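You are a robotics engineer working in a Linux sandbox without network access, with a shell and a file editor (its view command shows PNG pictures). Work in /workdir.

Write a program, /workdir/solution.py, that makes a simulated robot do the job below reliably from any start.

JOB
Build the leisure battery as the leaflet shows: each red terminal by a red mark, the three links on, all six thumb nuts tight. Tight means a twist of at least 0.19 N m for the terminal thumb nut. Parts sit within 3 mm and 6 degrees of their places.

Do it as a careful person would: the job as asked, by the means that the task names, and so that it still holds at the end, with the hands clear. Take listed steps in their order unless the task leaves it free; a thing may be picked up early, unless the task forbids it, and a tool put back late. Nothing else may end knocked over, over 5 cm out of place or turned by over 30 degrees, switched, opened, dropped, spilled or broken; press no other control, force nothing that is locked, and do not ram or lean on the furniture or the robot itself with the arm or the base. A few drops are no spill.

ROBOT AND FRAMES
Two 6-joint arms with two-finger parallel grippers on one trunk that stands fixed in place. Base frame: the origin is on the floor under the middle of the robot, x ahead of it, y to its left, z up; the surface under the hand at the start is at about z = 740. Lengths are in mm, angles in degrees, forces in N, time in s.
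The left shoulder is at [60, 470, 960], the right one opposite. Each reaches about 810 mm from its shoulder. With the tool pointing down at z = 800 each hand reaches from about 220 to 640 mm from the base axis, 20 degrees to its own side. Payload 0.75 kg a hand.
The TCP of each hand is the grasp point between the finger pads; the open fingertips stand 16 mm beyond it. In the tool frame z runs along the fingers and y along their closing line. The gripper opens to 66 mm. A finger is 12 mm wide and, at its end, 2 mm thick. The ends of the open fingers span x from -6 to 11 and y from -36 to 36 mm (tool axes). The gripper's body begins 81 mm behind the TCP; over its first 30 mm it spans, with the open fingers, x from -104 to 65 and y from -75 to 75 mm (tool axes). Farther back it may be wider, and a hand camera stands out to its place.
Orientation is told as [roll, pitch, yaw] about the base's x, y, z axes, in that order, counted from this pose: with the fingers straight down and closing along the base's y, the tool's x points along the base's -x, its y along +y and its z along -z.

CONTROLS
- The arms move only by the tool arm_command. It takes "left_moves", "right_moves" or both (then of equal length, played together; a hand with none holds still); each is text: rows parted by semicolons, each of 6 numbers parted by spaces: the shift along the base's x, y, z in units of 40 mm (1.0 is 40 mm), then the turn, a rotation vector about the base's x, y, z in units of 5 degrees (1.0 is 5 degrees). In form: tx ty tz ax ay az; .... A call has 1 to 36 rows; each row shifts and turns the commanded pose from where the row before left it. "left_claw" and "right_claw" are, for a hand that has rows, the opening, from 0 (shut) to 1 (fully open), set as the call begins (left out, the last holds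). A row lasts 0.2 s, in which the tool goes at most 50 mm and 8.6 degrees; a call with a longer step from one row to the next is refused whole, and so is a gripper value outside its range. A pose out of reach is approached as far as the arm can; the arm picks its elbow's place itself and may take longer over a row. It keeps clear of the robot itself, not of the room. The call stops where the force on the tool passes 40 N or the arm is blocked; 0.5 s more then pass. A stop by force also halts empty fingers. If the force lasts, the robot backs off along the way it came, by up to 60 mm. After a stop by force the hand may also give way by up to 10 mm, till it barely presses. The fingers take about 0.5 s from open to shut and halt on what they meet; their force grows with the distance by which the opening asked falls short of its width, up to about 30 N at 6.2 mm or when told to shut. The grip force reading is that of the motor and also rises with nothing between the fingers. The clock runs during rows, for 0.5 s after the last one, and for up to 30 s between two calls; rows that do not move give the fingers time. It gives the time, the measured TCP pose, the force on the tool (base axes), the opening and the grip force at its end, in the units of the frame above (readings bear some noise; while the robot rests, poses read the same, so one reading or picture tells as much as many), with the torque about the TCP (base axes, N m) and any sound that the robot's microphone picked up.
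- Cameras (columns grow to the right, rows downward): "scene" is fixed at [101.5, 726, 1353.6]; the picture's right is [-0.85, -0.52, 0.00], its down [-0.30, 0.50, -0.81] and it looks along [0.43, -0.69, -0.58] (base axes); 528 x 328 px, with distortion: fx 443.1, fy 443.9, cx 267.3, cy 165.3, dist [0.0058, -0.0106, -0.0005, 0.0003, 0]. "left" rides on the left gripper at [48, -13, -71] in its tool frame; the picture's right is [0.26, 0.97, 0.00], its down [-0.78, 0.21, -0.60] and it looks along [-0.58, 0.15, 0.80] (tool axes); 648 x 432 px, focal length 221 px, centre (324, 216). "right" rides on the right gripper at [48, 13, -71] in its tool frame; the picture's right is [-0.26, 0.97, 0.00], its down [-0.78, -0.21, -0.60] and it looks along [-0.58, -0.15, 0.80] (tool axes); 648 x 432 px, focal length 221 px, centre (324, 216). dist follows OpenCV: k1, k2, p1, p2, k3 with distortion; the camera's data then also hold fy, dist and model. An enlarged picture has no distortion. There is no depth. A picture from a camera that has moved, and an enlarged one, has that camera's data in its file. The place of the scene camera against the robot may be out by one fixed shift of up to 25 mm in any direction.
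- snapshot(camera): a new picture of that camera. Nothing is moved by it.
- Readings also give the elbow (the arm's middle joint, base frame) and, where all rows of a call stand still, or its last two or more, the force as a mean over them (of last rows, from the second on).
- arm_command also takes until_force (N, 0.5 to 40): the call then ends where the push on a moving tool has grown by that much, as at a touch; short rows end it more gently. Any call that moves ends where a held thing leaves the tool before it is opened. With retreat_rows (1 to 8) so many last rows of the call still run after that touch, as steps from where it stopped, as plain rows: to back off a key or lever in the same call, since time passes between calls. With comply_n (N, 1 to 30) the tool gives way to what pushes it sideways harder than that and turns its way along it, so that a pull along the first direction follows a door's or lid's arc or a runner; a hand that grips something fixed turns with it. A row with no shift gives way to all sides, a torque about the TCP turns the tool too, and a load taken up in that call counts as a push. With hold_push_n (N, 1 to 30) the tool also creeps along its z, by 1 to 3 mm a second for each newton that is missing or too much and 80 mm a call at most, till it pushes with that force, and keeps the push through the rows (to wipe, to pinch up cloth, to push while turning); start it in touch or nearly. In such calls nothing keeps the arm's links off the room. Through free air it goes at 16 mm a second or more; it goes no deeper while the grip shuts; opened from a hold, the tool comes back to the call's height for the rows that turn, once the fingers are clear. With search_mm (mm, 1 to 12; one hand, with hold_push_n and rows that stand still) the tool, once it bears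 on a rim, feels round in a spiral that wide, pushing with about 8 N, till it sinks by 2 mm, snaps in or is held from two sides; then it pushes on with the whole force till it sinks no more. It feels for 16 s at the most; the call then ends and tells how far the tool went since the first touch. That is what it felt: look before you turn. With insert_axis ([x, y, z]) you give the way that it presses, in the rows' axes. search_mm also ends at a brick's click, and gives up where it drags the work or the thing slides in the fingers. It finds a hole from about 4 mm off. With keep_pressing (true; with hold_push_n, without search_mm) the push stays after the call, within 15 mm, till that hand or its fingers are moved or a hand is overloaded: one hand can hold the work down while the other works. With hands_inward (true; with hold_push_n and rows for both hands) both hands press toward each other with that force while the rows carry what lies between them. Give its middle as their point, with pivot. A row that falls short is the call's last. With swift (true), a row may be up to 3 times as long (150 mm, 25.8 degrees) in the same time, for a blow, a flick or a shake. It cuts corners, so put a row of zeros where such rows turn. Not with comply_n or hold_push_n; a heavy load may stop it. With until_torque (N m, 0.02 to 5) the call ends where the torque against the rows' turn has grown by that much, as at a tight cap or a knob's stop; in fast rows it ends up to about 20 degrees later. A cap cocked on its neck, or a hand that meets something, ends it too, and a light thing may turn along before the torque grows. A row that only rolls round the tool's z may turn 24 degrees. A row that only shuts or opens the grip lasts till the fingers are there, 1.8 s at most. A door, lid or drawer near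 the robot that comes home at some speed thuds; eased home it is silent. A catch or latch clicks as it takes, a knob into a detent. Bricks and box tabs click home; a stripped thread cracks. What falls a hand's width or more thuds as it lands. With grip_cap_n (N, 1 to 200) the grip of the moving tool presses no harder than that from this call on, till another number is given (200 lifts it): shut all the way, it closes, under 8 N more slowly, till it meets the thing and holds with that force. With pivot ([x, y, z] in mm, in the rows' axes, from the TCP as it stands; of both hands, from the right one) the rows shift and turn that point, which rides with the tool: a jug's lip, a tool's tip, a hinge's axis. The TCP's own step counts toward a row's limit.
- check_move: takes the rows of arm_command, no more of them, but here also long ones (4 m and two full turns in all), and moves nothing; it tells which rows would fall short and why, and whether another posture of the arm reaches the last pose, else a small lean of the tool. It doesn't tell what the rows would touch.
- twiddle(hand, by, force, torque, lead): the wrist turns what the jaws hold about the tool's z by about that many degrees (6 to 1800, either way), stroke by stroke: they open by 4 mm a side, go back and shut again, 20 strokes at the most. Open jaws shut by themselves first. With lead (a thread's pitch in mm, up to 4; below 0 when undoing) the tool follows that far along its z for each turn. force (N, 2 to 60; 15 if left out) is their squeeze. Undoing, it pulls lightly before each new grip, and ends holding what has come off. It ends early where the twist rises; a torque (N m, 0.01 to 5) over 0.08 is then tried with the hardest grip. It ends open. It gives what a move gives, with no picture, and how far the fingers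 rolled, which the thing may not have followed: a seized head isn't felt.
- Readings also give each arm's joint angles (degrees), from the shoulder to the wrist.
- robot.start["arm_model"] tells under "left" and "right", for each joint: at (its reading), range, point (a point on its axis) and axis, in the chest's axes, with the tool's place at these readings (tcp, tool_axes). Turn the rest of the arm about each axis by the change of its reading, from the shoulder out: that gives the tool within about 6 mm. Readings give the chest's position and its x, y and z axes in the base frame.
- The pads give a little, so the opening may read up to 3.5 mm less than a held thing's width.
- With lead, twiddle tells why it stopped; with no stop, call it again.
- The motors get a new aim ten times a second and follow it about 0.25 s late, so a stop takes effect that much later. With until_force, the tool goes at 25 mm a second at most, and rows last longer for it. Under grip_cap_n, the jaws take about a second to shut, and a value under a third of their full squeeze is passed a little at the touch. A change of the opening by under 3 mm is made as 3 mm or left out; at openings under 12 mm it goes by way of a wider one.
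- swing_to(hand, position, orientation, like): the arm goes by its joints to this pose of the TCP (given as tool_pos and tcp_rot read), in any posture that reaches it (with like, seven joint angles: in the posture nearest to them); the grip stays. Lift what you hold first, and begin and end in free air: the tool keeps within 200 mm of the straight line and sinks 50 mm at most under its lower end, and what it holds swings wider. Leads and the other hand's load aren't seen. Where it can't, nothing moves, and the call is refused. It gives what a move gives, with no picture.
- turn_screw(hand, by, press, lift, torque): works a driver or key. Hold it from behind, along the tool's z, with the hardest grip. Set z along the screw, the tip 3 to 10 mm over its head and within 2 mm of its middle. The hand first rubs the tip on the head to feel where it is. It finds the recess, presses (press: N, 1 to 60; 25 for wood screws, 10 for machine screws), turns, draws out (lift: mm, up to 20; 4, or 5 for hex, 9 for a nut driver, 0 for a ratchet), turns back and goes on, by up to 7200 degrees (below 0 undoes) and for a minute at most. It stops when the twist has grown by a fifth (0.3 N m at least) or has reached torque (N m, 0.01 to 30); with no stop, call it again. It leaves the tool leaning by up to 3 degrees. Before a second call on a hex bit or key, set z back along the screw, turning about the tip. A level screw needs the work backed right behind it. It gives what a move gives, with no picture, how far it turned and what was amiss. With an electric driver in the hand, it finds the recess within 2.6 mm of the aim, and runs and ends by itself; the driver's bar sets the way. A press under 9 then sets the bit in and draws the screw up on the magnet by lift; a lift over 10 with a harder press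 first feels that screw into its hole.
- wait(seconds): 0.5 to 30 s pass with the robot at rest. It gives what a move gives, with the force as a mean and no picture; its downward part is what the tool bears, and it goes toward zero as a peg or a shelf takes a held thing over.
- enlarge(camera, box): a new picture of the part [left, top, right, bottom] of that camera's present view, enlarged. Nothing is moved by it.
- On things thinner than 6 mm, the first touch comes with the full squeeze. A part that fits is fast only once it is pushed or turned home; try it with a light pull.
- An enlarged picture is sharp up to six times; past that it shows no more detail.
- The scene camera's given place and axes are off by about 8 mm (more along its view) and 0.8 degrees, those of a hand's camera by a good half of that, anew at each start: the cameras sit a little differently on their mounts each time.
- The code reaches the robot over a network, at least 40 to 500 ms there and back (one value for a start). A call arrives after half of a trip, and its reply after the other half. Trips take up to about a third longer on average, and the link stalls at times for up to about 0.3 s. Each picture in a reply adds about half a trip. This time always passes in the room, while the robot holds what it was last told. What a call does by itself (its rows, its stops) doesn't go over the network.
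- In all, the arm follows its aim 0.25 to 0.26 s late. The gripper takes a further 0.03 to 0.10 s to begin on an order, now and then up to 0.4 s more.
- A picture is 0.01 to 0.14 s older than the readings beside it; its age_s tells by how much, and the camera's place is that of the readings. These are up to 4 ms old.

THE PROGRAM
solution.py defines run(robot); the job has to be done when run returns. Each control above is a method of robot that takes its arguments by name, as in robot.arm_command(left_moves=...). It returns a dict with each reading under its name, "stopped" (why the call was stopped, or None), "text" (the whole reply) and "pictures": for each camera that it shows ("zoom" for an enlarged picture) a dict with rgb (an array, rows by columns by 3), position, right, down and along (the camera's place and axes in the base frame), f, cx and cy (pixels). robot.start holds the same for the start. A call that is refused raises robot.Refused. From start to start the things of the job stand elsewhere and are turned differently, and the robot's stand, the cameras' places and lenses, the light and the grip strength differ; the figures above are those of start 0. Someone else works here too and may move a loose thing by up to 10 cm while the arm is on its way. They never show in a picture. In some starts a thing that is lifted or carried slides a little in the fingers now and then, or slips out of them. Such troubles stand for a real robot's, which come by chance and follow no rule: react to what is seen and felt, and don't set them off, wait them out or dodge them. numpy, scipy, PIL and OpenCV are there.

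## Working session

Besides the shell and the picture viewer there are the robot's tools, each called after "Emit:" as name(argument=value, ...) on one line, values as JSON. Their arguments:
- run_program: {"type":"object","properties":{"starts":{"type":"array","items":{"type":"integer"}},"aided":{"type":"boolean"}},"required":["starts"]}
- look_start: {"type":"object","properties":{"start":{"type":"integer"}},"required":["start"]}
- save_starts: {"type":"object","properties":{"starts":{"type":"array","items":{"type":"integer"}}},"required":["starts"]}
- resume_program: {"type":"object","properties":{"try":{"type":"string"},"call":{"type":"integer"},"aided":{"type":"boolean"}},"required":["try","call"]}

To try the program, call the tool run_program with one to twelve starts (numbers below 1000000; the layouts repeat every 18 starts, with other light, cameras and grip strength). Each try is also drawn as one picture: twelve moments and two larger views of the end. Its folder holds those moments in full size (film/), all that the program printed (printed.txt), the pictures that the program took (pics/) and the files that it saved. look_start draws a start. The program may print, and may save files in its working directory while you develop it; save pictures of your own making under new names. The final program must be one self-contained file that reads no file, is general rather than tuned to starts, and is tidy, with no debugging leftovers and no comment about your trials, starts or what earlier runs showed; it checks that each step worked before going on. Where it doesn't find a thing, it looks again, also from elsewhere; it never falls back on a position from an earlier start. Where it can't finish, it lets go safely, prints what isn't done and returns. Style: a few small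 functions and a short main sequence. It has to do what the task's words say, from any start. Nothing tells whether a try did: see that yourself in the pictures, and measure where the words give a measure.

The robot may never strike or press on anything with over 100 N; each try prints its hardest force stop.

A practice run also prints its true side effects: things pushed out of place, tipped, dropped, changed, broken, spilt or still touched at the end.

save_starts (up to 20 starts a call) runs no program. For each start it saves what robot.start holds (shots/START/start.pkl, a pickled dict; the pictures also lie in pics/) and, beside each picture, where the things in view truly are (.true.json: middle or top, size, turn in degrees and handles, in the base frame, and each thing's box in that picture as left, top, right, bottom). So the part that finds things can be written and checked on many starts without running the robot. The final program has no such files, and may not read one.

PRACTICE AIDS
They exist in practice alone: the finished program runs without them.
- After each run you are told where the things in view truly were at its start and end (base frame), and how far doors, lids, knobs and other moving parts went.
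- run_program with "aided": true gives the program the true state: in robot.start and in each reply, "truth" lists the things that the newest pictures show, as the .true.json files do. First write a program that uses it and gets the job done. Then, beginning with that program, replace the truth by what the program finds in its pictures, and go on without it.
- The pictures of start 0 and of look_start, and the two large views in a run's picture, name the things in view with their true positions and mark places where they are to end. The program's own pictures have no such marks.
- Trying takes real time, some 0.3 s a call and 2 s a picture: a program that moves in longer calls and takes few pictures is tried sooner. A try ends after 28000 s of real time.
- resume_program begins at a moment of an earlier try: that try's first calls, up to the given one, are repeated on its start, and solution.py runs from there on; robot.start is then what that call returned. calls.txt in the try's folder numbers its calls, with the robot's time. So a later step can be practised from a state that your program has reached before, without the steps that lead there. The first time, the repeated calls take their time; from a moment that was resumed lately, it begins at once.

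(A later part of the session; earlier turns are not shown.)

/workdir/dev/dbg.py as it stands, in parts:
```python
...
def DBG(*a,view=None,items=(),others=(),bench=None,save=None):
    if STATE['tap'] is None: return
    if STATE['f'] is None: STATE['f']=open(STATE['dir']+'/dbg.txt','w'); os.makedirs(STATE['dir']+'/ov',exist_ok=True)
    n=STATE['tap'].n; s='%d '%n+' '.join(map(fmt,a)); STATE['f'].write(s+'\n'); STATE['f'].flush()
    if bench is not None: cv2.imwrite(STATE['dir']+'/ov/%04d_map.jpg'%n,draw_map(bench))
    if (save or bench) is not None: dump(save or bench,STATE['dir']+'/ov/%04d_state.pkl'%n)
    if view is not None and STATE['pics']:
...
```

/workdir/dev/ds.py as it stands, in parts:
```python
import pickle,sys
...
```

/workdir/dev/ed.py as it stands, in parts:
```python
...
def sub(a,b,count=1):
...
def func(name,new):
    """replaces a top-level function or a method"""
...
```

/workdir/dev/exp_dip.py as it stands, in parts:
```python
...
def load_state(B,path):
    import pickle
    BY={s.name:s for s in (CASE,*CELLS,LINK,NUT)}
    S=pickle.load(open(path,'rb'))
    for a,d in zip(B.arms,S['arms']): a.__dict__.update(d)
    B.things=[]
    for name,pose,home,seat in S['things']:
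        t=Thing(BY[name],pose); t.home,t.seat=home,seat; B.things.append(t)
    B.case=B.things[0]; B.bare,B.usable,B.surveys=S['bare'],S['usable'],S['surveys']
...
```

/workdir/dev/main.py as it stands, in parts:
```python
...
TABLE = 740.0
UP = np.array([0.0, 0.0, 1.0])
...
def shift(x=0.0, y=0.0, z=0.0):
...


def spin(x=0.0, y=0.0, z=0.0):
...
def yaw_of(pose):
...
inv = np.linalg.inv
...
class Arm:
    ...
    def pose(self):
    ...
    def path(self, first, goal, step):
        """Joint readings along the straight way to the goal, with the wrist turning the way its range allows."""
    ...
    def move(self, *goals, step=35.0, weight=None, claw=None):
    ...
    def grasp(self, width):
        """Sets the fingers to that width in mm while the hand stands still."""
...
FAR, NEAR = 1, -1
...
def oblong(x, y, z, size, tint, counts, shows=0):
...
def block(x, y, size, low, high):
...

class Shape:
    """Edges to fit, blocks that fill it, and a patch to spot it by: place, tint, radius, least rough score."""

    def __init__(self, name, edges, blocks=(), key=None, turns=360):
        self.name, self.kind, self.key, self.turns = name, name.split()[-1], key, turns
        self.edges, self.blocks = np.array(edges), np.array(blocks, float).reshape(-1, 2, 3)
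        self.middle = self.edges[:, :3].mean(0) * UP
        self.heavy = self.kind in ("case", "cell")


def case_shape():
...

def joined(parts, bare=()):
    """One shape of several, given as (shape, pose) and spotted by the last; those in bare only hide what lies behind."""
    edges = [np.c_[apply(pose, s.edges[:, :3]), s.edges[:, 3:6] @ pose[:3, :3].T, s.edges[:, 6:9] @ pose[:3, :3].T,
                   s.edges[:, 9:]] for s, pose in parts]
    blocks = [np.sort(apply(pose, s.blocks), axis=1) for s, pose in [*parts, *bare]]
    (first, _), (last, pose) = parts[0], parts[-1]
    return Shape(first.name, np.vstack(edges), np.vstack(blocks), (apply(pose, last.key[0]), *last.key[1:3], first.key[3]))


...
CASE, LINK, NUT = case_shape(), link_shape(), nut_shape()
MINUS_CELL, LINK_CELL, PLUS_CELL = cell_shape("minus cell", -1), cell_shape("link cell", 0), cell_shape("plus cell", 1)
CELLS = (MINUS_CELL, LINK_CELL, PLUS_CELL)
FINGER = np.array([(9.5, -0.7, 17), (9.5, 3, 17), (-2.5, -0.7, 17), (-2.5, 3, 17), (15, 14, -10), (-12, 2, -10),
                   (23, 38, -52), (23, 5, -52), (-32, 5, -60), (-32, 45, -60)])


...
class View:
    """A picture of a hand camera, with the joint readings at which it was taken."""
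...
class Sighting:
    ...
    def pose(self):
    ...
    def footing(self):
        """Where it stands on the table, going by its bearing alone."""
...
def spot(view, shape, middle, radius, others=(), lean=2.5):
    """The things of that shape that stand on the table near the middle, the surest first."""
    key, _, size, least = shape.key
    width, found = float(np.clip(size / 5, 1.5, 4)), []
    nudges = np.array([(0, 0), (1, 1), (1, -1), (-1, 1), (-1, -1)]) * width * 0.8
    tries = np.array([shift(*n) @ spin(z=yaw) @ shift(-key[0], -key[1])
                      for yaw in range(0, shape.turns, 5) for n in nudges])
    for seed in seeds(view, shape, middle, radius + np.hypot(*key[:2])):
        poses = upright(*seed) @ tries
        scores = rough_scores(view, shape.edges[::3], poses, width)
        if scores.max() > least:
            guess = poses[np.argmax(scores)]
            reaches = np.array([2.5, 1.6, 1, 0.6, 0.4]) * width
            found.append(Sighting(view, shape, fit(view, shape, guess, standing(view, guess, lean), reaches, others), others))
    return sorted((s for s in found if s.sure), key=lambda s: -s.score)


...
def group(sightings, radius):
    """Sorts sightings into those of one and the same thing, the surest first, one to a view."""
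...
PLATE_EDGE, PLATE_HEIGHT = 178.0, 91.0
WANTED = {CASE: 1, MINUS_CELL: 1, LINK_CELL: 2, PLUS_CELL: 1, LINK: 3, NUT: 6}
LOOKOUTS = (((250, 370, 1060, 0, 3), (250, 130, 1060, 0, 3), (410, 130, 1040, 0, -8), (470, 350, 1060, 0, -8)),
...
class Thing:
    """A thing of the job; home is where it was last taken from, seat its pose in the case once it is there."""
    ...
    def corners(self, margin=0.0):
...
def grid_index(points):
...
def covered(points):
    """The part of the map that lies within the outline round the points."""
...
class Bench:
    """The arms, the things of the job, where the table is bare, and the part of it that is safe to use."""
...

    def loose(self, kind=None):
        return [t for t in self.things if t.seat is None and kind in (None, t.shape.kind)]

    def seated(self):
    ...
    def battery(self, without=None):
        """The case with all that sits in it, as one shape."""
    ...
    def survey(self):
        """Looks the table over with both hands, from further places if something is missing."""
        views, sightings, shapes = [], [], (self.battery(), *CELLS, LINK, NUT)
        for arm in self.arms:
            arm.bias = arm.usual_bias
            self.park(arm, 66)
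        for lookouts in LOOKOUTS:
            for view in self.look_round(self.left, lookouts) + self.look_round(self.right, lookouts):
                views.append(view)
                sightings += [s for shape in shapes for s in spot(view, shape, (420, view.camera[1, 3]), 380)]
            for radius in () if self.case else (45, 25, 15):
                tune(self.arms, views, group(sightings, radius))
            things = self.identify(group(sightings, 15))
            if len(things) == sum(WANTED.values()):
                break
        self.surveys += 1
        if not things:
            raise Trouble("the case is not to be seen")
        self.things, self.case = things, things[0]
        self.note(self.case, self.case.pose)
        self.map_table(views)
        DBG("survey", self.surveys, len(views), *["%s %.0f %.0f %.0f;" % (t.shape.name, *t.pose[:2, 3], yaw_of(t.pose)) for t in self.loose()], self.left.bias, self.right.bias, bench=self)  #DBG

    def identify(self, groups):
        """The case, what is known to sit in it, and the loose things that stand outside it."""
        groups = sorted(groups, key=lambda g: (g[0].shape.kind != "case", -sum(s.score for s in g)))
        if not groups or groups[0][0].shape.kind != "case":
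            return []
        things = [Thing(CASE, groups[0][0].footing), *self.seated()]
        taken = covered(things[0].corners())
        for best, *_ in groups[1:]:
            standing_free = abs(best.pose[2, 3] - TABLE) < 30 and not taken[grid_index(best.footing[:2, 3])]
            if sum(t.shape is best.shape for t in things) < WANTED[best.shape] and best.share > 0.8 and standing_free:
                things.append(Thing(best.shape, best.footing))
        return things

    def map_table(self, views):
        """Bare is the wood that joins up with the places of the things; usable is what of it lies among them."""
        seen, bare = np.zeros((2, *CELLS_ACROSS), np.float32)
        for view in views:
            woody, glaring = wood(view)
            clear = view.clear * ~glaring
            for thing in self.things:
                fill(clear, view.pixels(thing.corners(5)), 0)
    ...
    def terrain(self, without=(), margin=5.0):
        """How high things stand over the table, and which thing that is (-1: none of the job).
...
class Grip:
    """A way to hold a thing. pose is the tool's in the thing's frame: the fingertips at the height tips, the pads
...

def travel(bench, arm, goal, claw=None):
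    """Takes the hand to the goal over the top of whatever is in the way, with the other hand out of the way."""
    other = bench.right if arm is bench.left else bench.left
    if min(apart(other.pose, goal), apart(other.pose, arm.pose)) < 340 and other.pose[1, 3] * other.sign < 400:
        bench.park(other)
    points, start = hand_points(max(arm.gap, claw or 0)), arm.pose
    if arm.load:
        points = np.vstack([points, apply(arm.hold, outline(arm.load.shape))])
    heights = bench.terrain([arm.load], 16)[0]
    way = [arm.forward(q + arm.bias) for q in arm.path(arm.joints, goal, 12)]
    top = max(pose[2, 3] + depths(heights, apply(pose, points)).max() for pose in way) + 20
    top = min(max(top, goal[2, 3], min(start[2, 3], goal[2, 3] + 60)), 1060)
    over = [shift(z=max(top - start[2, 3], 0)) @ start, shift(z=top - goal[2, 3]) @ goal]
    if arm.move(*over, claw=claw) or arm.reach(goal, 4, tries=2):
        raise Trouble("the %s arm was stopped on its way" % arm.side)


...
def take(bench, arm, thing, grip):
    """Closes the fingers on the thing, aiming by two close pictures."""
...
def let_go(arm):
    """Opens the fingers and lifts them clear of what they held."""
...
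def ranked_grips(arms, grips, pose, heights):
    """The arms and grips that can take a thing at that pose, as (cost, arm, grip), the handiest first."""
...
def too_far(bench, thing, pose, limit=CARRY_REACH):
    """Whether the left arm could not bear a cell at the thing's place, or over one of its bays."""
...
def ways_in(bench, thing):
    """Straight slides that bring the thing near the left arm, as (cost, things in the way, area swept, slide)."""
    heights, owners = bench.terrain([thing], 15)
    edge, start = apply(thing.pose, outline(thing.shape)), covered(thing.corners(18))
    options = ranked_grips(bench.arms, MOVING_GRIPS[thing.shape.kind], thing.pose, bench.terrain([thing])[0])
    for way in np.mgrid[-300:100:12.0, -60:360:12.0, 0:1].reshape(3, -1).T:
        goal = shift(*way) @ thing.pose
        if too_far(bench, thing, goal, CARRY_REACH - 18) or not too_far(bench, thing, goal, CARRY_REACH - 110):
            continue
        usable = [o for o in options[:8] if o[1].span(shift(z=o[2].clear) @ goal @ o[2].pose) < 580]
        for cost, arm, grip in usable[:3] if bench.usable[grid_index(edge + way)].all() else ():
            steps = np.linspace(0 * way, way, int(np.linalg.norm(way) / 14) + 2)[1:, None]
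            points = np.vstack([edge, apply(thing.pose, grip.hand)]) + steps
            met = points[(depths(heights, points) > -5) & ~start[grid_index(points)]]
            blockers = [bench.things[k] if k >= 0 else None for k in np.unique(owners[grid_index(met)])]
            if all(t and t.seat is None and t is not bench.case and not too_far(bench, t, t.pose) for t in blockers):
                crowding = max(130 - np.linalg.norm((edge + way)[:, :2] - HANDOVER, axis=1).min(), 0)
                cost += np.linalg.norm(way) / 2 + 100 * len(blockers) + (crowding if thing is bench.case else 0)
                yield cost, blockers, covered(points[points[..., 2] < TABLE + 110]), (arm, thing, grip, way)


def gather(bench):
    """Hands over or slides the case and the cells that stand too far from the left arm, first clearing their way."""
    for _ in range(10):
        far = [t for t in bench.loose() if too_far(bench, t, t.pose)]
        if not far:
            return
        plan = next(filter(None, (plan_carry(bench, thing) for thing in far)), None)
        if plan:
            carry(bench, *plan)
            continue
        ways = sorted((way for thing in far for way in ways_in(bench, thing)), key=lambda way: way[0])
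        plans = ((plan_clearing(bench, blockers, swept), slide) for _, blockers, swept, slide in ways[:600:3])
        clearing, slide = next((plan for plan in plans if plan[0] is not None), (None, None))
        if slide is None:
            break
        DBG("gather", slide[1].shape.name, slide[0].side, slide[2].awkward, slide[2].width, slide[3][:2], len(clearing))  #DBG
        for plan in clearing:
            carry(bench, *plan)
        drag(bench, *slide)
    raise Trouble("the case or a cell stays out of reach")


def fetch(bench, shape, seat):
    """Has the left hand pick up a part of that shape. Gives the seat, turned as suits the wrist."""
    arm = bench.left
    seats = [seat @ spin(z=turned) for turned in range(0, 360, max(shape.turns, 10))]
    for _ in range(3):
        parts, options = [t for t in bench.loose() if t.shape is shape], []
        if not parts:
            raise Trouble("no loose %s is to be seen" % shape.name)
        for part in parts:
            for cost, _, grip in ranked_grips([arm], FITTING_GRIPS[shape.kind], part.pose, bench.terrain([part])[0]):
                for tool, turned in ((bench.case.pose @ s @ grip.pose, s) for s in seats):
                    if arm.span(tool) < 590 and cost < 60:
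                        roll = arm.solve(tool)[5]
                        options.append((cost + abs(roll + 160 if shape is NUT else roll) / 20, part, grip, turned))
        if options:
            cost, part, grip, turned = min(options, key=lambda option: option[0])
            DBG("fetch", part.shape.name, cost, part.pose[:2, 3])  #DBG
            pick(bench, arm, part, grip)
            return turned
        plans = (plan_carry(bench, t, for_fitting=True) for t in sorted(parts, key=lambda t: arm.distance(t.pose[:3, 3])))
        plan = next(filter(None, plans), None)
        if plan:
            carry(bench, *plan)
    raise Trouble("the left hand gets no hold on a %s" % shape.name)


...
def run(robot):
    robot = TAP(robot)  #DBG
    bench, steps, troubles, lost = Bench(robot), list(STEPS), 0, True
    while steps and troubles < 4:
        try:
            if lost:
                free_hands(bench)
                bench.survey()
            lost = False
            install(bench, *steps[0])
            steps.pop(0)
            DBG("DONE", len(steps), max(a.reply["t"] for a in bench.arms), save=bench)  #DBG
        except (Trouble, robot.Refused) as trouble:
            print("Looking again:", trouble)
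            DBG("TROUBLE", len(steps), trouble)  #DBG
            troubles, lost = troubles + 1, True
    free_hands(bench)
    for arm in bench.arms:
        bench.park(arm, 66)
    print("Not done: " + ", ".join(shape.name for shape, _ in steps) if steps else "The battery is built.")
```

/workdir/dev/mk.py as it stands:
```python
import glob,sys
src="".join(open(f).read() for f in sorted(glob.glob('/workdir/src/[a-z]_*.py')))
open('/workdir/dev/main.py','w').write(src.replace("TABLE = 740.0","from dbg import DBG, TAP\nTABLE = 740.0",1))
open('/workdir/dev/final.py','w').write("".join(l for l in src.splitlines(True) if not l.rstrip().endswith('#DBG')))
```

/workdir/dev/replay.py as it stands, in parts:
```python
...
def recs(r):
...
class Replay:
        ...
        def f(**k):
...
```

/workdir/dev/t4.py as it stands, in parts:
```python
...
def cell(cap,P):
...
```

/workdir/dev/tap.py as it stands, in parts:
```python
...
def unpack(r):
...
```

View /workdir/tmp/s.png

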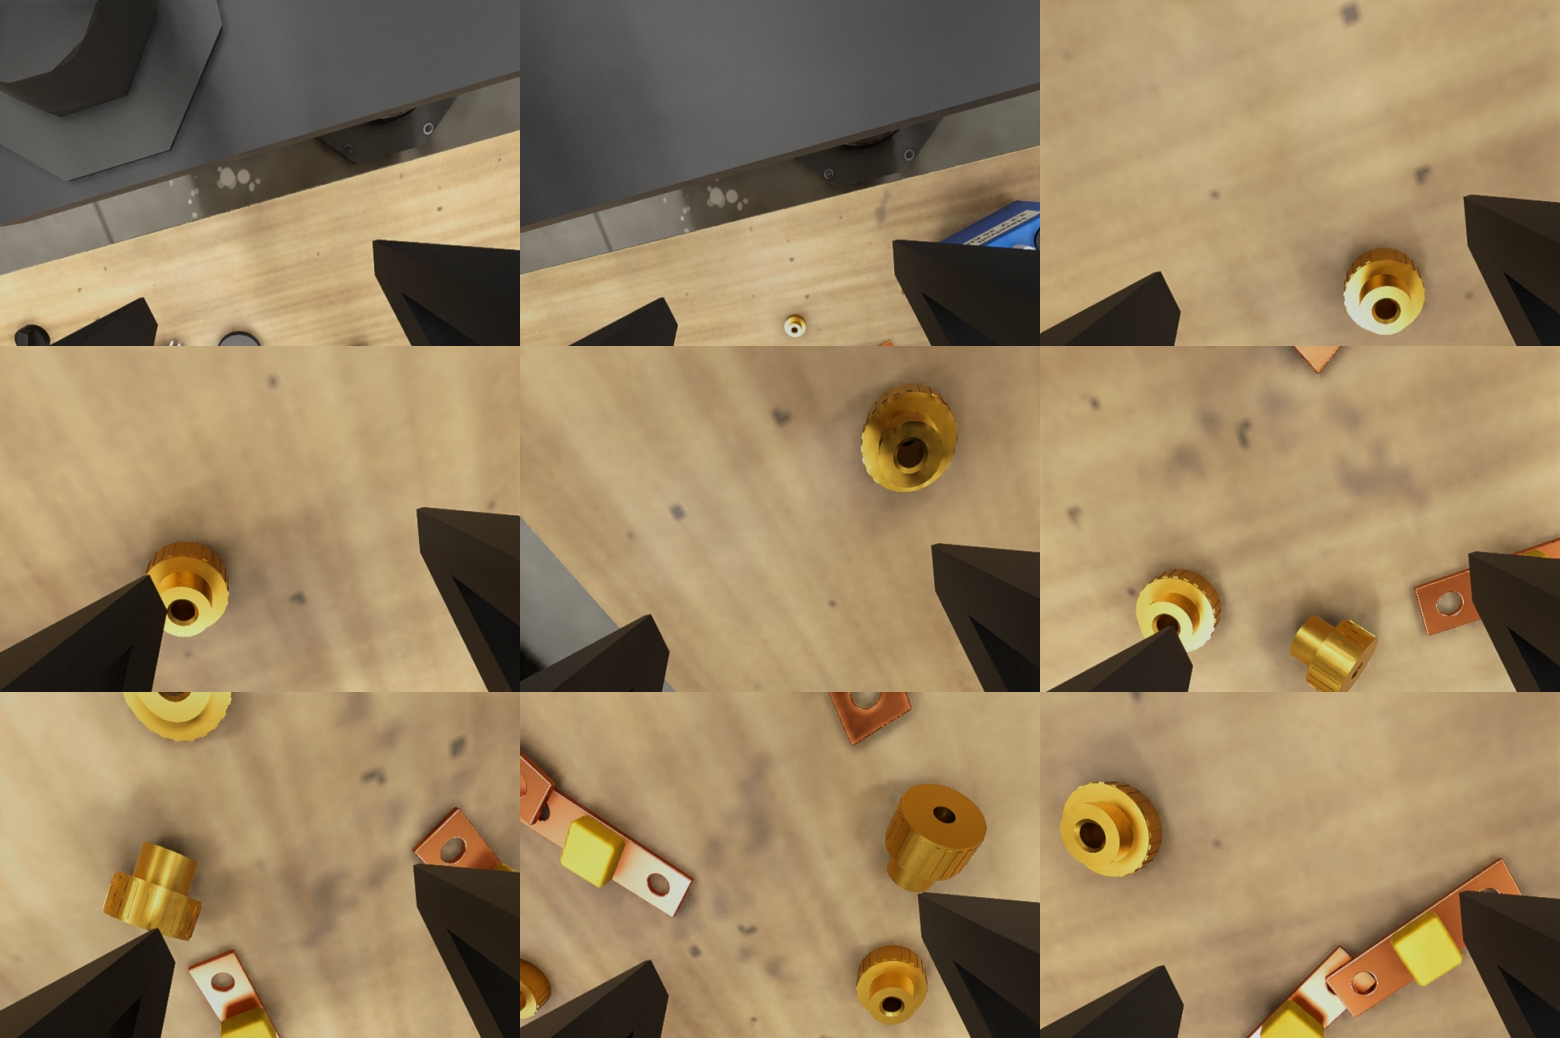

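```bash
cd /workdir/dev; python3 - <<'E'
from ed import *
func('Shape','''class Shape:
    """Edges to fit, blocks that fill it, and a patch to spot it by: place, tint, radius, least rough score.
    turns is the angle after which it looks the same, nudges how far round the patch it is sought."""

    def __init__(self, name, edges, blocks=(), key=None, turns=360, nudges=1):
        self.name, self.kind, self.key, self.turns, self.nudges = name, name.split()[-1], key, turns, nudges
        self.edges, self.blocks = np.array(edges), np.array(blocks, float).reshape(-1, 2, 3)
        self.middle = self.edges[:, :3].mean(0) * UP
        self.heavy = self.kind in ("case", "cell")
''')
sub('''def joined(''','''def lying_cell_shape():
    """A cell on its broad side, with its terminals towards +x."""
    top = (0, 0, 39.4, (77.6, 89.7), "blue")
    edges = oblong(*top, (12, 14), FAR) + oblong(*top, (4, 4), NEAR) + oblong(19.7, 0, 39.6, (25.5, 61), "not blue", (7, 14))
    return Shape("lying cell", edges, [block(0, 0, (77.6, 89.7), 0, 39.4), block(50, 0, (20, 80), 10, 30)],
                 ((-8, 0, 39.4), "blue", 30, 0.1), nudges=5)


def joined(''')
sub('''CELLS = (MINUS_CELL, LINK_CELL, PLUS_CELL)
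''','''CELLS = (MINUS_CELL, LINK_CELL, PLUS_CELL)
LYING_CELL = lying_cell_shape()
FALLEN = (LYING_CELL,)
''')
sub('''    nudges = np.array([(0, 0), (1, 1), (1, -1), (-1, 1), (-1, -1)]) * width * 0.8
    tries = np.array([shift(*n) @ spin(z=yaw) @ shift(-key[0], -key[1])
                      for yaw in range(0, shape.turns, 5) for n in nudges])
''','''    nudges = np.array(list(product(range(-shape.nudges, shape.nudges + 1), repeat=2)))[::2] * width * 0.8
    turned = [spin(z=yaw) @ shift(-key[0], -key[1]) for yaw in range(0, shape.turns, 5)]
    tries = np.vstack([shift(*nudge) @ turned for nudge in nudges])
''')
sub('''        return [t for t in self.things if t.seat is None and kind in (None, t.shape.kind)]
''','''        return [t for t in self.things if t.seat is None and t.shape not in FALLEN]
''')
sub("def loose(self, kind=None):","def loose(self):")
sub('''        views, sightings, shapes = [], [], (self.battery(), *CELLS, LINK, NUT)
''','''        views, sightings, shapes = [], [], (self.battery(), *CELLS, LINK, NUT, *(FALLEN if self.case else ()))
''')
sub('for t in self.loose()], self.left.bias','for t in self.things if t.seat is None], self.left.bias')
func('identify','''    def identify(self, groups):
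        """The case, what is known to sit in it, and the things that stand or lie outside it."""
        found = []
        for sightings in groups:
            votes = {s.shape: sum(o.score for o in sightings if o.shape is s.shape) for s in sightings}
            best = max(sightings, key=lambda s: (votes[s.shape], s.score))
            found.append((best.shape.kind == "case", votes[best.shape], best))
        found = [best for _, _, best in sorted(found, key=lambda f: f[:2], reverse=True)]
        if not found or found[0].shape.kind != "case":
            return []
        things = [Thing(CASE, found[0].footing), *self.seated()]
        taken = covered(things[0].corners())
        for best in found[1:]:
            kin = [t.shape for t in things if t.shape.kind == best.shape.kind]
            wanted = len(kin) < WANTED[best.shape.kind] and kin.count(best.shape) < WANTED.get(best.shape.name, 6)
            standing_free = abs(best.pose[2, 3] - TABLE) < 30 and not taken[grid_index(best.footing[:2, 3])]
            if wanted and best.share > 0.8 and standing_free:
                things.append(Thing(best.shape, best.footing))
        return things
''')
sub('WANTED = {CASE: 1, MINUS_CELL: 1, LINK_CELL: 2, PLUS_CELL: 1, LINK: 3, NUT: 6}','WANTED = {"cell": 4, "minus cell": 1, "link cell": 2, "plus cell": 1, "link": 3, "nut": 6}')
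sub("if len(things) == sum(WANTED.values()):",'if len(things) > WANTED["cell"] + WANTED["link"] + WANTED["nut"]:')
sub("if all(t and t.seat is None and t is not bench.case and not too_far(bench, t, t.pose) for t in blockers):","if all(t in bench.loose() and t is not bench.case and not too_far(bench, t, t.pose) for t in blockers):")
sub('''def fetch(bench''','''def stand_up(bench, arm, cell, grip):
    """Raises a lying cell by its post, held so lightly that it swivels, and tips it onto its foot."""
    take(bench, arm, cell, grip)
    arm.grasp(arm.gap - 2.4)
    start = inv(cell.pose) @ arm.pose
    arc = [(3 + 93 * np.cos(a), 0, 93 * np.sin(a)) for a in np.radians([58, 70, 82, 93, 103])]
    arm.move(*(cell.pose @ shift(*(place - POST)) @ start for place in arc), step=6, weight=0.5)
    DBG("raised", arm.gap, arm.squeeze, (inv(cell.pose) @ arm.pose)[:3, 3], np.array(arm.reply[arm.side + "_contact_force"]))  #DBG
    arm.move(cell.pose @ shift(*(arc[-1] - POST)) @ shift(z=-3) @ start, step=3, weight=0.0)
    let_go(arm)


def set_right(bench, kind):
    """Sets the fallen things of that kind on their feet again, as far as a hand gets at them."""
    for _ in range(4):
        plans = [(arm, thing, grip) for thing in bench.things if thing.shape in FALLEN and thing.shape.kind == kind
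                 for _, arm, grip in ranked_grips(bench.arms, POST_GRIPS, thing.pose, bench.terrain([thing], 0)[0])]
        if not plans:
            return
        stand_up(bench, *plans[0])
        bench.survey()


def fetch(bench''')
sub('''

def travel(''','''POST = np.array([53.0, 0.0, 19.8])
POST_GRIPS = [Grip(yaw, 0, 15, 16, 21, 27, POST[:2]) for yaw in (0, 180)]


def travel(''')
sub('''        gather(bench)
''','''        set_right(bench, shape.kind)
        gather(bench)
''')
sub("troubles < 4","troubles < 6")
E
python3 mk.py; grep -n "loose(" main.py; sed -i "s/BY={s.name:s for s in (CASE,\*CELLS,LINK,NUT)}/BY={s.name:s for s in (CASE,*CELLS,LINK,NUT,*FALLEN)}/" exp_dip.py; cat > tfall.py <<'E'
"""tfall.py RUN state from to : spots all shapes in recorded survey pictures and lists the groups"""
import sys; sys.path[:0]=['/workdir/dev']
from ds import *
from main import *
from exp_dip import load_state
import time
np.set_printoptions(precision=1,suppress=True,linewidth=200)
R=recs(sys.argv[1])
class Rb: start=R[0][2]
B=Bench(Rb); load_state(B,sys.argv[2]); V=[]
for n in range(int(sys.argv[3]),int(sys.argv[4])):
    if R[n][0]=='snapshot' and R[n+1][0]=='enlarge':
        side=R[n][1]['camera']; arm=getattr(B,side); arm.gap=66; arm.bias=arm.usual_bias
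        V+=[View(arm,unpack(R[n][2])['pictures'][side]),View(arm,unpack(R[n+1][2])['pictures']['zoom'])]
S=[]
for shape in (B.battery(),*CELLS,LINK,NUT,*FALLEN):
    t=time.time(); S+=[s for v in V for s in spot(v,shape,(420,v.camera[1,3]),380)]; print(shape.name,'%.1fs'%(time.time()-t),end='; ')
print(len(V))
G=group(S,15)
for g in G: print(g[0].footing[:2,3],'%.0f'%yaw_of(g[0].footing),' | '.join('%s %.2f/%d'%(s.shape.name,s.share,s.count) for s in g[:7]))
print([(t.shape.name,t.pose[:2,3].round().tolist()) for t in B.identify(G) if t.shape in FALLEN])
E
python3 tfall.py 29_4 ../runs/029_start4/ov/0117_state.pkl 50 82 | cut -c1-200
```

```text
681:    def loose(self):
1033:            if all(t in bench.loose() and t is not bench.case and not too_far(bench, t, t.pose) for t in blockers):
1042:        far = [t for t in bench.loose() if too_far(bench, t, t.pose)]
1089:        parts, options = [t for t in bench.loose() if t.shape is shape], []
case 2.1s; minus cell 1.1s; link cell 1.2s; plus cell 1.1s; link 2.8s; nut 1.9s; lying cell 10.2s; 18
[451.  204.3] -111 case 0.96/261 | case 0.93/261 | case 0.96/227 | case 0.96/97 | case 1.00/71 | case 0.95/84
[261.7  38.1] 114 link cell 1.00/143 | link cell 1.00/142 | link cell 0.98/127 | link cell 0.99/78 | link cell 0.95/74
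[311.4 297.3] 161 link cell 1.00/136 | link cell 0.99/136 | link cell 0.95/119 | link cell 0.99/97 | link cell 0.91/120
[513.7 353.8] 68 plus cell 0.98/104 | plus cell 0.98/104 | plus cell 1.00/96 | plus cell 1.00/82 | plus cell 0.91/88
[393.7 389.9] -55 lying cell 1.00/76 | lying cell 0.99/76 | lying cell 0.95/76 | lying cell 0.94/68 | lying cell 0.88/76
[257.5 -86.2] 15 link 0.96/74 | link 0.94/70 | link 0.82/74 | link 0.79/68 | link 0.76/71
[345.7 -76.7] 0 nut 1.00/60 | nut 1.00/60 | nut 1.00/55 | nut 1.00/54 | nut 0.95/60
[ 437.3 -271.8] -0 nut 1.00/60 | nut 1.00/60 | nut 1.00/60 | nut 1.00/60
[ 269.3 -324.1] 3 nut 1.00/60 | nut 1.00/60 | nut 1.00/60 | nut 1.00/60
[ 356.6 -268.4] 0 nut 1.00/60 | nut 1.00/60 | nut 1.00/60 | nut 1.00/60 | nut 0.98/56 | nut 0.96/54 | nut 0.93/60
[ 393.4 -208.1] -0 nut 1.00/60 | nut 1.00/60 | nut 1.00/60 | nut 1.00/60 | nut 0.97/60
[ 527.7 -134.2] 0 nut 1.00/60 | nut 1.00/60 | nut 1.00/60 | nut 1.00/60 | nut 0.98/60
[ 411.  -134.2] 106 link 0.94/70 | link 0.94/70 | link 0.89/71 | link 0.86/71 | link 0.81/53
[ 473.5 -110.4] 74 link 0.90/72 | link 0.85/72 | link 0.83/72 | link 0.80/61
[('lying cell', [394.0, 390.0])]
```

```bash
cd /workdir; ls; wc -l src/*.py; ls runs | tail -5; cat dev/stub.py
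```

```text
dev
pics
runs
shots
solution.py
src
start0
tmp
  210 src/a_motion.py
  120 src/b_shapes.py
  295 src/c_vision.py
  163 src/d_bench.py
  160 src/e_hands.py
  158 src/f_plan.py
  210 src/g_build.py
 1316 total
030_start17
031_start17
032_start11
033_start7
034_start7
import sys; sys.path[:0]=['/workdir/dev']
from main import *
```

```bash
cd /workdir; cat src/a_motion.py src/b_shapes.py
```

```text
"""Builds the leisure battery: four cells into the case, three links on, six thumb nuts tight."""
from itertools import product

import cv2
import numpy as np
from scipy import ndimage, optimize
from scipy.spatial.transform import Rotation

TABLE = 740.0
UP = np.array([0.0, 0.0, 1.0])


class Trouble(Exception):
    """A step did not work out."""


# ---------------------------------------------------------------- geometry

def turn(vector):
    return cv2.Rodrigues(np.radians(np.asarray(vector, float)))[0]


def turn_of(rotation):
    return Rotation.from_matrix(rotation).as_rotvec(degrees=True)


def frame(position=(0, 0, 0), rotation=np.eye(3)):
    pose = np.eye(4)
    pose[:3, :3], pose[:3, 3] = rotation, position
    return pose


def shift(x=0.0, y=0.0, z=0.0):
    return frame((x, y, z))


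def spin(x=0.0, y=0.0, z=0.0):
    return frame(rotation=turn((x, y, z)))


def upright(x, y, yaw=0.0, z=TABLE):
    return shift(x, y, z) @ spin(z=yaw)


def apply(pose, points):
    return np.asarray(points, float) @ pose[:3, :3].T + pose[:3, 3]


def yaw_of(pose):
    return np.degrees(np.arctan2(pose[1, 0], pose[0, 0]))


def lean_of(pose):
    return np.degrees(np.arccos(np.clip(pose[2, 2], -1, 1)))


def apart(a, b):
    """Level distance between two poses."""
    return float(np.hypot(*(a[:2, 3] - b[:2, 3])))


inv = np.linalg.inv
DOWN = spin(y=180)


# ---------------------------------------------------------------- arms

UPPER_ARM, FOREARM, HAND = np.array([60.0, 0.0, 300.0]), 300.0, 199.7
FRICTION = np.array([0.18, 0.8, 0.38, 0.22, 0.3, 0.22])
STRETCH = 598.0
STILL = np.zeros(6)


def lead(q, slack, weight):
    """How far each joint's aim has to lie off its place: against the arm's weight, a cell's weight and friction."""
    upper, fore, hand = np.cos(np.radians([q[1] - 79, q[1] + q[2], q[1] + q[2] + q[4]]))
    own = [0, 0.9 * upper + 0.5 * fore, 0.3 * fore + 0.6 * hand, 0, 0, 0]
    load = [0, 0.78 * upper + 0.77 * fore + 0.5 * hand, 1.2 * fore + 0.8 * hand, 0, 1.5 * hand, 0]
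    return FRICTION * slack * (1 + weight * np.array([0, 0.15, 0.25, 0, 0, 0])) - own - weight * np.array(load)


class Arm:
    """One arm. Poses are true ones as far as known: bias holds how far the joints lie off their readings."""

    def __init__(self, robot, side):
        self.robot, self.side = robot, side
        self.sign = 1 if side == "left" else -1
        self.shoulder = np.array([60.0, 470.0 * self.sign, 960.0])
        along = np.array([-0.5772, 0.1525 * self.sign, 0.8023])
        right = np.array([0.2555 * self.sign, 0.9668, 0.0])
        self.told_mount = frame((47.5, -13 * self.sign, -70.8), np.c_[right, np.cross(along, right), along])
        self.mount = self.told_mount
        self.usual_bias, self.bias, self.slack = np.zeros((3, 6))
        self.load, self.grip, self.hold, self.weight = None, None, None, 0.0
        self.read(robot.start)

    def read(self, reply):
        rotation = Rotation.from_euler("xyz", reply[self.side + "_tcp_rot"], degrees=True).as_matrix()
        self.joints = self.solve(frame(reply[self.side + "_tool_pos"], rotation) @ DOWN)
        self.gap = reply[self.side + "_finger_gap"]
        self.squeeze, self.twist = reply[self.side + "_gripper_force"], reply[self.side + "_wrist_torque"][2]
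        self.reply = reply

    def forward(self, q):
        upper = turn((0, 0, q[0])) @ turn((0, q[1], 0))
        fore = upper @ turn((0, q[2], 0))
        hand = fore @ turn((q[3], 0, 0)) @ turn((0, q[4], 0)) @ turn((q[5], 0, 0))
        position = self.shoulder + upper @ UPPER_ARM + fore[:, 0] * FOREARM + hand[:, 0] * HAND
        return frame(position, hand @ turn((0, 90, 0)))

    def wrist(self, pose):
        return pose[:3, 3] - pose[:3, 2] * HAND - self.shoulder

    def solve(self, pose, stretch=605.9):
        w, upper = self.wrist(pose), np.linalg.norm(UPPER_ARM)
        span = min(np.linalg.norm(w), stretch)
        rise = np.arctan2(w[2], np.hypot(w[0], w[1]))
        above = np.arccos((upper ** 2 + span ** 2 - FOREARM ** 2) / (2 * upper * span))
        below = np.arccos((FOREARM ** 2 + span ** 2 - upper ** 2) / (2 * FOREARM * span))
        waist, fore = np.degrees([np.arctan2(w[1], w[0]), below - rise])
        shoulder = np.degrees(np.arctan2(UPPER_ARM[2], UPPER_ARM[0]) - rise - above)
        m = (turn((0, 0, waist)) @ turn((0, fore, 0))).T @ pose[:3, :3] @ turn((0, -90, 0))
        hand = [np.arctan2(m[1, 0], -m[2, 0]), np.arccos(np.clip(m[0, 0], -1, 1)), np.arctan2(m[0, 1], m[0, 2])]
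        return np.r_[waist, shoulder, fore - shoulder, np.degrees(hand)]

    @property
    def pose(self):
        return self.forward(self.joints + self.bias)

    @property
    def aim(self):
        return self.forward(self.joints + lead(self.joints, self.slack, self.weight))

    def path(self, first, goal, step):
        """Joint readings along the straight way to the goal, with the wrist turning the way its range allows."""
        last = self.solve(goal, STRETCH) - self.bias
        a, b = self.forward(first)[:3, 3], self.forward(last)[:3, 3]
        change = last - first
        angle = np.hypot(change[0] - change[5], change[1] + change[2] + change[4]) + abs(change[3])
        count = int(np.ceil(max(np.linalg.norm(b - a) / step, angle / 6.5, 1)))
        shares = np.arange(1, count + 1) / count
        return [self.solve(frame(a + (b - a) * s, self.forward(first + change * s)[:3, :3]), 601) for s in shares]

    def rows(self, goals, step, weight=None):
        """Rows that go straight from goal to goal, leading each joint by its sag and friction."""
        rows, before = [], self.joints
        told = self.aim
        self.weight = self.weight if weight is None else weight
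        for goal in goals:
            for joints in self.path(before, goal, step):
                self.slack = np.clip(self.slack + (joints - before) / 0.1, -1, 1)
                pose = self.forward(joints + lead(joints, self.slack, self.weight))
                row = np.r_[(pose[:3, 3] - told[:3, 3]) / 40, turn_of(pose[:3, :3] @ told[:3, :3].T) / 5]
                parts = int(np.ceil(max(np.linalg.norm(row[:3]) / 1.24, np.linalg.norm(row[3:]) / 1.7,
                                        abs(joints - before)[2] / (2.5 if self.weight else 6), 1e-9)))
                rows += [row / parts] * parts
                told, before = pose, joints
        return rows

    def play(self, rows, claw=None, **options):
        """Plays the rows and lets the hand come to rest. Tells why it was stopped, if it was."""
        if claw is not None:
            options[self.side + "_claw"] = float(np.clip(claw / 66, 0, 1))
        rows = [*rows, STILL]
        for k in range(0, len(rows), 36):
            options[self.side + "_moves"] = ";".join(" ".join("%.5f" % v for v in row) for row in rows[k:k + 36])
            self.read(self.robot.arm_command(**options))
            if self.reply["stopped"]: DBG("STOP", self.side, self.pose[:3, 3], self.reply["stopped"][:90])  #DBG
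            if self.load and self.gap < self.grip.width / 2:
                name, self.load, self.weight = self.load.shape.name, None, 0.0
                raise Trouble("the %s slipped out of the fingers" % name)
            if self.reply["stopped"]:
                return self.reply["stopped"]
        return None

    def move(self, *goals, step=35.0, weight=None, claw=None):
        return self.play(self.rows(goals, step, weight), claw)

    def roll(self, to, rate=24.0, first=(), **options):
        """Turns the wrist alone to that angle, by rate degrees a row, after the first rows."""
        angle = to - self.joints[5]
        count = int(abs(angle) // rate) + 1
        self.slack[5] = np.sign(angle)
        row = np.r_[0, 0, 0, self.aim[:3, 2] * angle / count / 5]
        return self.play([*first] + [row] * count, swift=True, **options)

    def reach(self, goal, within=1.0, point=(0, 0, 0), tries=5, **options):
        """Moves to the goal and corrects until the point (tool frame) lies within so many mm of its place."""
        for _ in range(tries):
            stopped = self.move(goal, **options)
            error = inv(goal) @ self.pose
            miss = (apply(error, point) - point) * (1, 1, 0.4)
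            DBG("reach", self.side, apply(error, point) - point, turn_of(error[:3, :3]), self.joints + self.bias - self.solve(goal))  #DBG
            if stopped or max(np.linalg.norm(miss), np.linalg.norm(turn_of(error[:3, :3])) * 0.8) < within:
                break
        return stopped

    def grasp(self, width):
        """Sets the fingers to that width in mm while the hand stands still."""
        return self.play([STILL], width)

    def span(self, pose):
        """How far the arm is stretched with the tool at that pose; infinite where its joints can't go there."""
        w, q = self.wrist(pose), self.solve(pose)
        allowed = np.hypot(w[0], w[1]) > 170 and abs(q[5] - self.bias[5]) < 167 and abs(q[3]) < 100 and 12 < q[4] < 120
        return np.linalg.norm(w) if allowed else np.inf

    def distance(self, points):
        """Level distance from the shoulder."""
        return np.linalg.norm(np.asarray(points)[..., :2] - self.shoulder[:2], axis=-1)


# ---------------------------------------------------------------- shapes of the parts

TINTS = {"light": (1 / 3, 1 / 3, 1 / 3), "red": (0.8, -1.2, 0.4), "blue": (-1, 0, 1), "green": (-0.5, 1, -0.5),
         "yellow": (0.2, 0.8, -1), "white": (0, 0, 1), "any": (0, 0, 0)}
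TINTS.update({"not " + name: tuple(-v for v in weights) for name, weights in list(TINTS.items())})
FAR, NEAR = 1, -1
BAY_X = (-87.0, -41.0, 5.0, 51.0)
RIM, FLOOR, STUD_Y, WASHER = 45.0, 7.0, 28.0, 91.0


def line(a, b, inward, tint, count, shows=0):
    """Edge samples as rows: point, direction, inward normal, what the inside has more of, and from which side
    it shows (FAR, NEAR or 0 for both)."""
    a, b = np.array(a, float), np.array(b, float)
    along = (b - a) / np.linalg.norm(b - a)
    return [np.r_[a + (b - a) * s, along, inward, TINTS[tint], shows] for s in (np.arange(count) + 1) / (count + 1)]


def oblong(x, y, z, size, tint, counts, shows=0):
    w, l = size[0] / 2, size[1] / 2
    return [row for s in (-1, 1) for row in
            line((x - w, y + s * l, z), (x + w, y + s * l, z), (0, -s, 0), tint, counts[0], shows)
            + line((x + s * w, y - l, z), (x + s * w, y + l, z), (-s, 0, 0), tint, counts[1], shows)]


def circle(x, y, z, radius, tint, count, shows=0):
    angles = np.arange(count) * 2 * np.pi / count
    return [np.r_[x + radius * c, y + radius * s, z, -s, c, 0, -c, -s, 0, TINTS[tint], shows]
            for c, s in zip(np.cos(angles), np.sin(angles))]


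def block(x, y, size, low, high):
    return [x - size[0] / 2, y - size[1] / 2, low], [x + size[0] / 2, y + size[1] / 2, high]


class Shape:
    """Edges to fit, blocks that fill it, and a patch to spot it by: place, tint, radius, least rough score.
    turns is the angle after which it looks the same, nudges how far round the patch it is sought."""

    def __init__(self, name, edges, blocks=(), key=None, turns=360, nudges=1):
        self.name, self.kind, self.key, self.turns, self.nudges = name, name.split()[-1], key, turns, nudges
        self.edges, self.blocks = np.array(edges), np.array(blocks, float).reshape(-1, 2, 3)
        self.middle = self.edges[:, :3].mean(0) * UP
        self.heavy = self.kind in ("case", "cell")


def case_shape():
    edges = oblong(0, 0, RIM, (228, 118), "blue", (18, 9), FAR) + oblong(95, 0, RIM + 3, (28, 90), "green", (4, 12))
    for bay, x in enumerate(BAY_X):
        red = STUD_SIDE[bay]
        edges += oblong(x, 0, RIM, (41.2, 91.2), "not light", (4, 8))
        edges += oblong(x, 52.5 * red, RIM, (26, 9), "red", (5, 2))
        edges += oblong(x, -52.5 * red, RIM, (26, 9), "not light", (3, 1))
    blocks = [block(0, 0, (228, 118), 0, RIM), block(95, 0, (14, 50), RIM, 49.5)]
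    return Shape("case", edges, blocks, ((95, 0, RIM + 3), "green", 30, 0.025))


def cell_shape(name, cap):
    """A cell with its red terminal at +y; cap is the side (+1, -1 or 0) whose terminal is capped."""
    edges = oblong(0, 0, 78.2, (39.6, 89.7), "blue", (7, 16), FAR) + circle(0, 0, 95.1, 8.05, "light", 24, FAR)
    blocks = [block(0, 0, (39.6, 89.7), 0, 78.2), block(0, 0, (15, 15), 0, 95.1)]
    for side, tint, radius in ((1, "red", 12), (-1, "not white", 10.5)):
        y = STUD_Y * side
        edges += circle(0, y, 83.4, 14.05, tint, 26, FAR) + circle(0, y, 80.9, 14.05, tint, 26, NEAR)
        edges += circle(0, y, 99.9, radius, tint, 20, FAR) if side == cap else circle(0, y, 84, 8.1, "white", 24)
        blocks += [block(0, y, (1.8 * radius,) * 2, 0, 99.9) if side == cap else block(0, y, (6, 6), 0, 98)]
    return Shape(name, edges, blocks, ((0, STUD_Y, 95 if cap == 1 else 83), "red", 14, 0.08))


def link_shape():
    edges = oblong(0, 0, 2.3, (65.5, 17.4), "any", (18, 5)) + oblong(0, 0, 11.3, (15.7, 17.8), "yellow", (7, 7), FAR)
    edges += oblong(0, 0, 2.8, (16, 17.8), "yellow", (0, 7))
    edges += circle(-23, 0, 2.3, -4.2, "any", 14, FAR) + circle(23, 0, 2.3, -4.2, "any", 14, FAR)
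    return Shape("link", edges, [block(0, 0, (66, 18), 0, 2.3), block(0, 0, (15.7, 17.8), 0, 11.3)],
                 ((0, 0, 12), "yellow", 9, 0.06), 180)


def nut_shape():
    edges = circle(0, 0, 22, 12.55, "any", 40) + circle(0, 0, 22, 3.17, "not light", 20)
    return Shape("nut", edges, [block(0, 0, (24, 24), 0, 22)], ((0, 0, 22), "not light", 3.2, 0.085), 1)


def lying_cell_shape():
    """A cell on its broad side, with its terminals towards +x."""
    top = (0, 0, 39.4, (77.6, 89.7), "blue")
    edges = oblong(*top, (12, 14), FAR) + oblong(*top, (4, 4), NEAR) + oblong(19.7, 0, 39.6, (25.5, 61), "not blue", (7, 14))
    return Shape("lying cell", edges, [block(0, 0, (77.6, 89.7), 0, 39.4), block(50, 0, (20, 80), 10, 30)],
                 ((-8, 0, 39.4), "blue", 30, 0.1), nudges=5)


def joined(parts, bare=()):
    """One shape of several, given as (shape, pose) and spotted by the last; those in bare only hide what lies behind."""
    edges = [np.c_[apply(pose, s.edges[:, :3]), s.edges[:, 3:6] @ pose[:3, :3].T, s.edges[:, 6:9] @ pose[:3, :3].T,
                   s.edges[:, 9:]] for s, pose in parts]
    blocks = [np.sort(apply(pose, s.blocks), axis=1) for s, pose in [*parts, *bare]]
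    (first, _), (last, pose) = parts[0], parts[-1]
    return Shape(first.name, np.vstack(edges), np.vstack(blocks), (apply(pose, last.key[0]), *last.key[1:3], first.key[3]))


def finger_shape(gap):
    edges = []
    for s in (1, -1):
        y = gap / 2 - 0.06
        near, outer, far = (8.5, s * y, 16), (8.5, s * (y + 1.64), 16), (-1.45, s * y, 16)
        edges += line(near, far, (0, 0.7 * s, -0.7), "not light", 6) + line(near, outer, -UP, "not light", 1)
        edges += line(outer, (13.65, s * (y + 13.22), -10), (-1, 0, 0), "not light", 14)
        edges += line(far, (-10.6, s * (y + 2.49), -10), (0, s, 0), "not light", 14)
    return Shape("fingers", edges)


STUD_SIDE = (1, -1, 1, -1)
CASE, LINK, NUT = case_shape(), link_shape(), nut_shape()
MINUS_CELL, LINK_CELL, PLUS_CELL = cell_shape("minus cell", -1), cell_shape("link cell", 0), cell_shape("plus cell", 1)
CELLS = (MINUS_CELL, LINK_CELL, PLUS_CELL)
LYING_CELL = lying_cell_shape()
FALLEN = (LYING_CELL,)
FINGER = np.array([(9.5, -0.7, 17), (9.5, 3, 17), (-2.5, -0.7, 17), (-2.5, 3, 17), (15, 14, -10), (-12, 2, -10),
                   (23, 38, -52), (23, 5, -52), (-32, 5, -60), (-32, 45, -60)])
```

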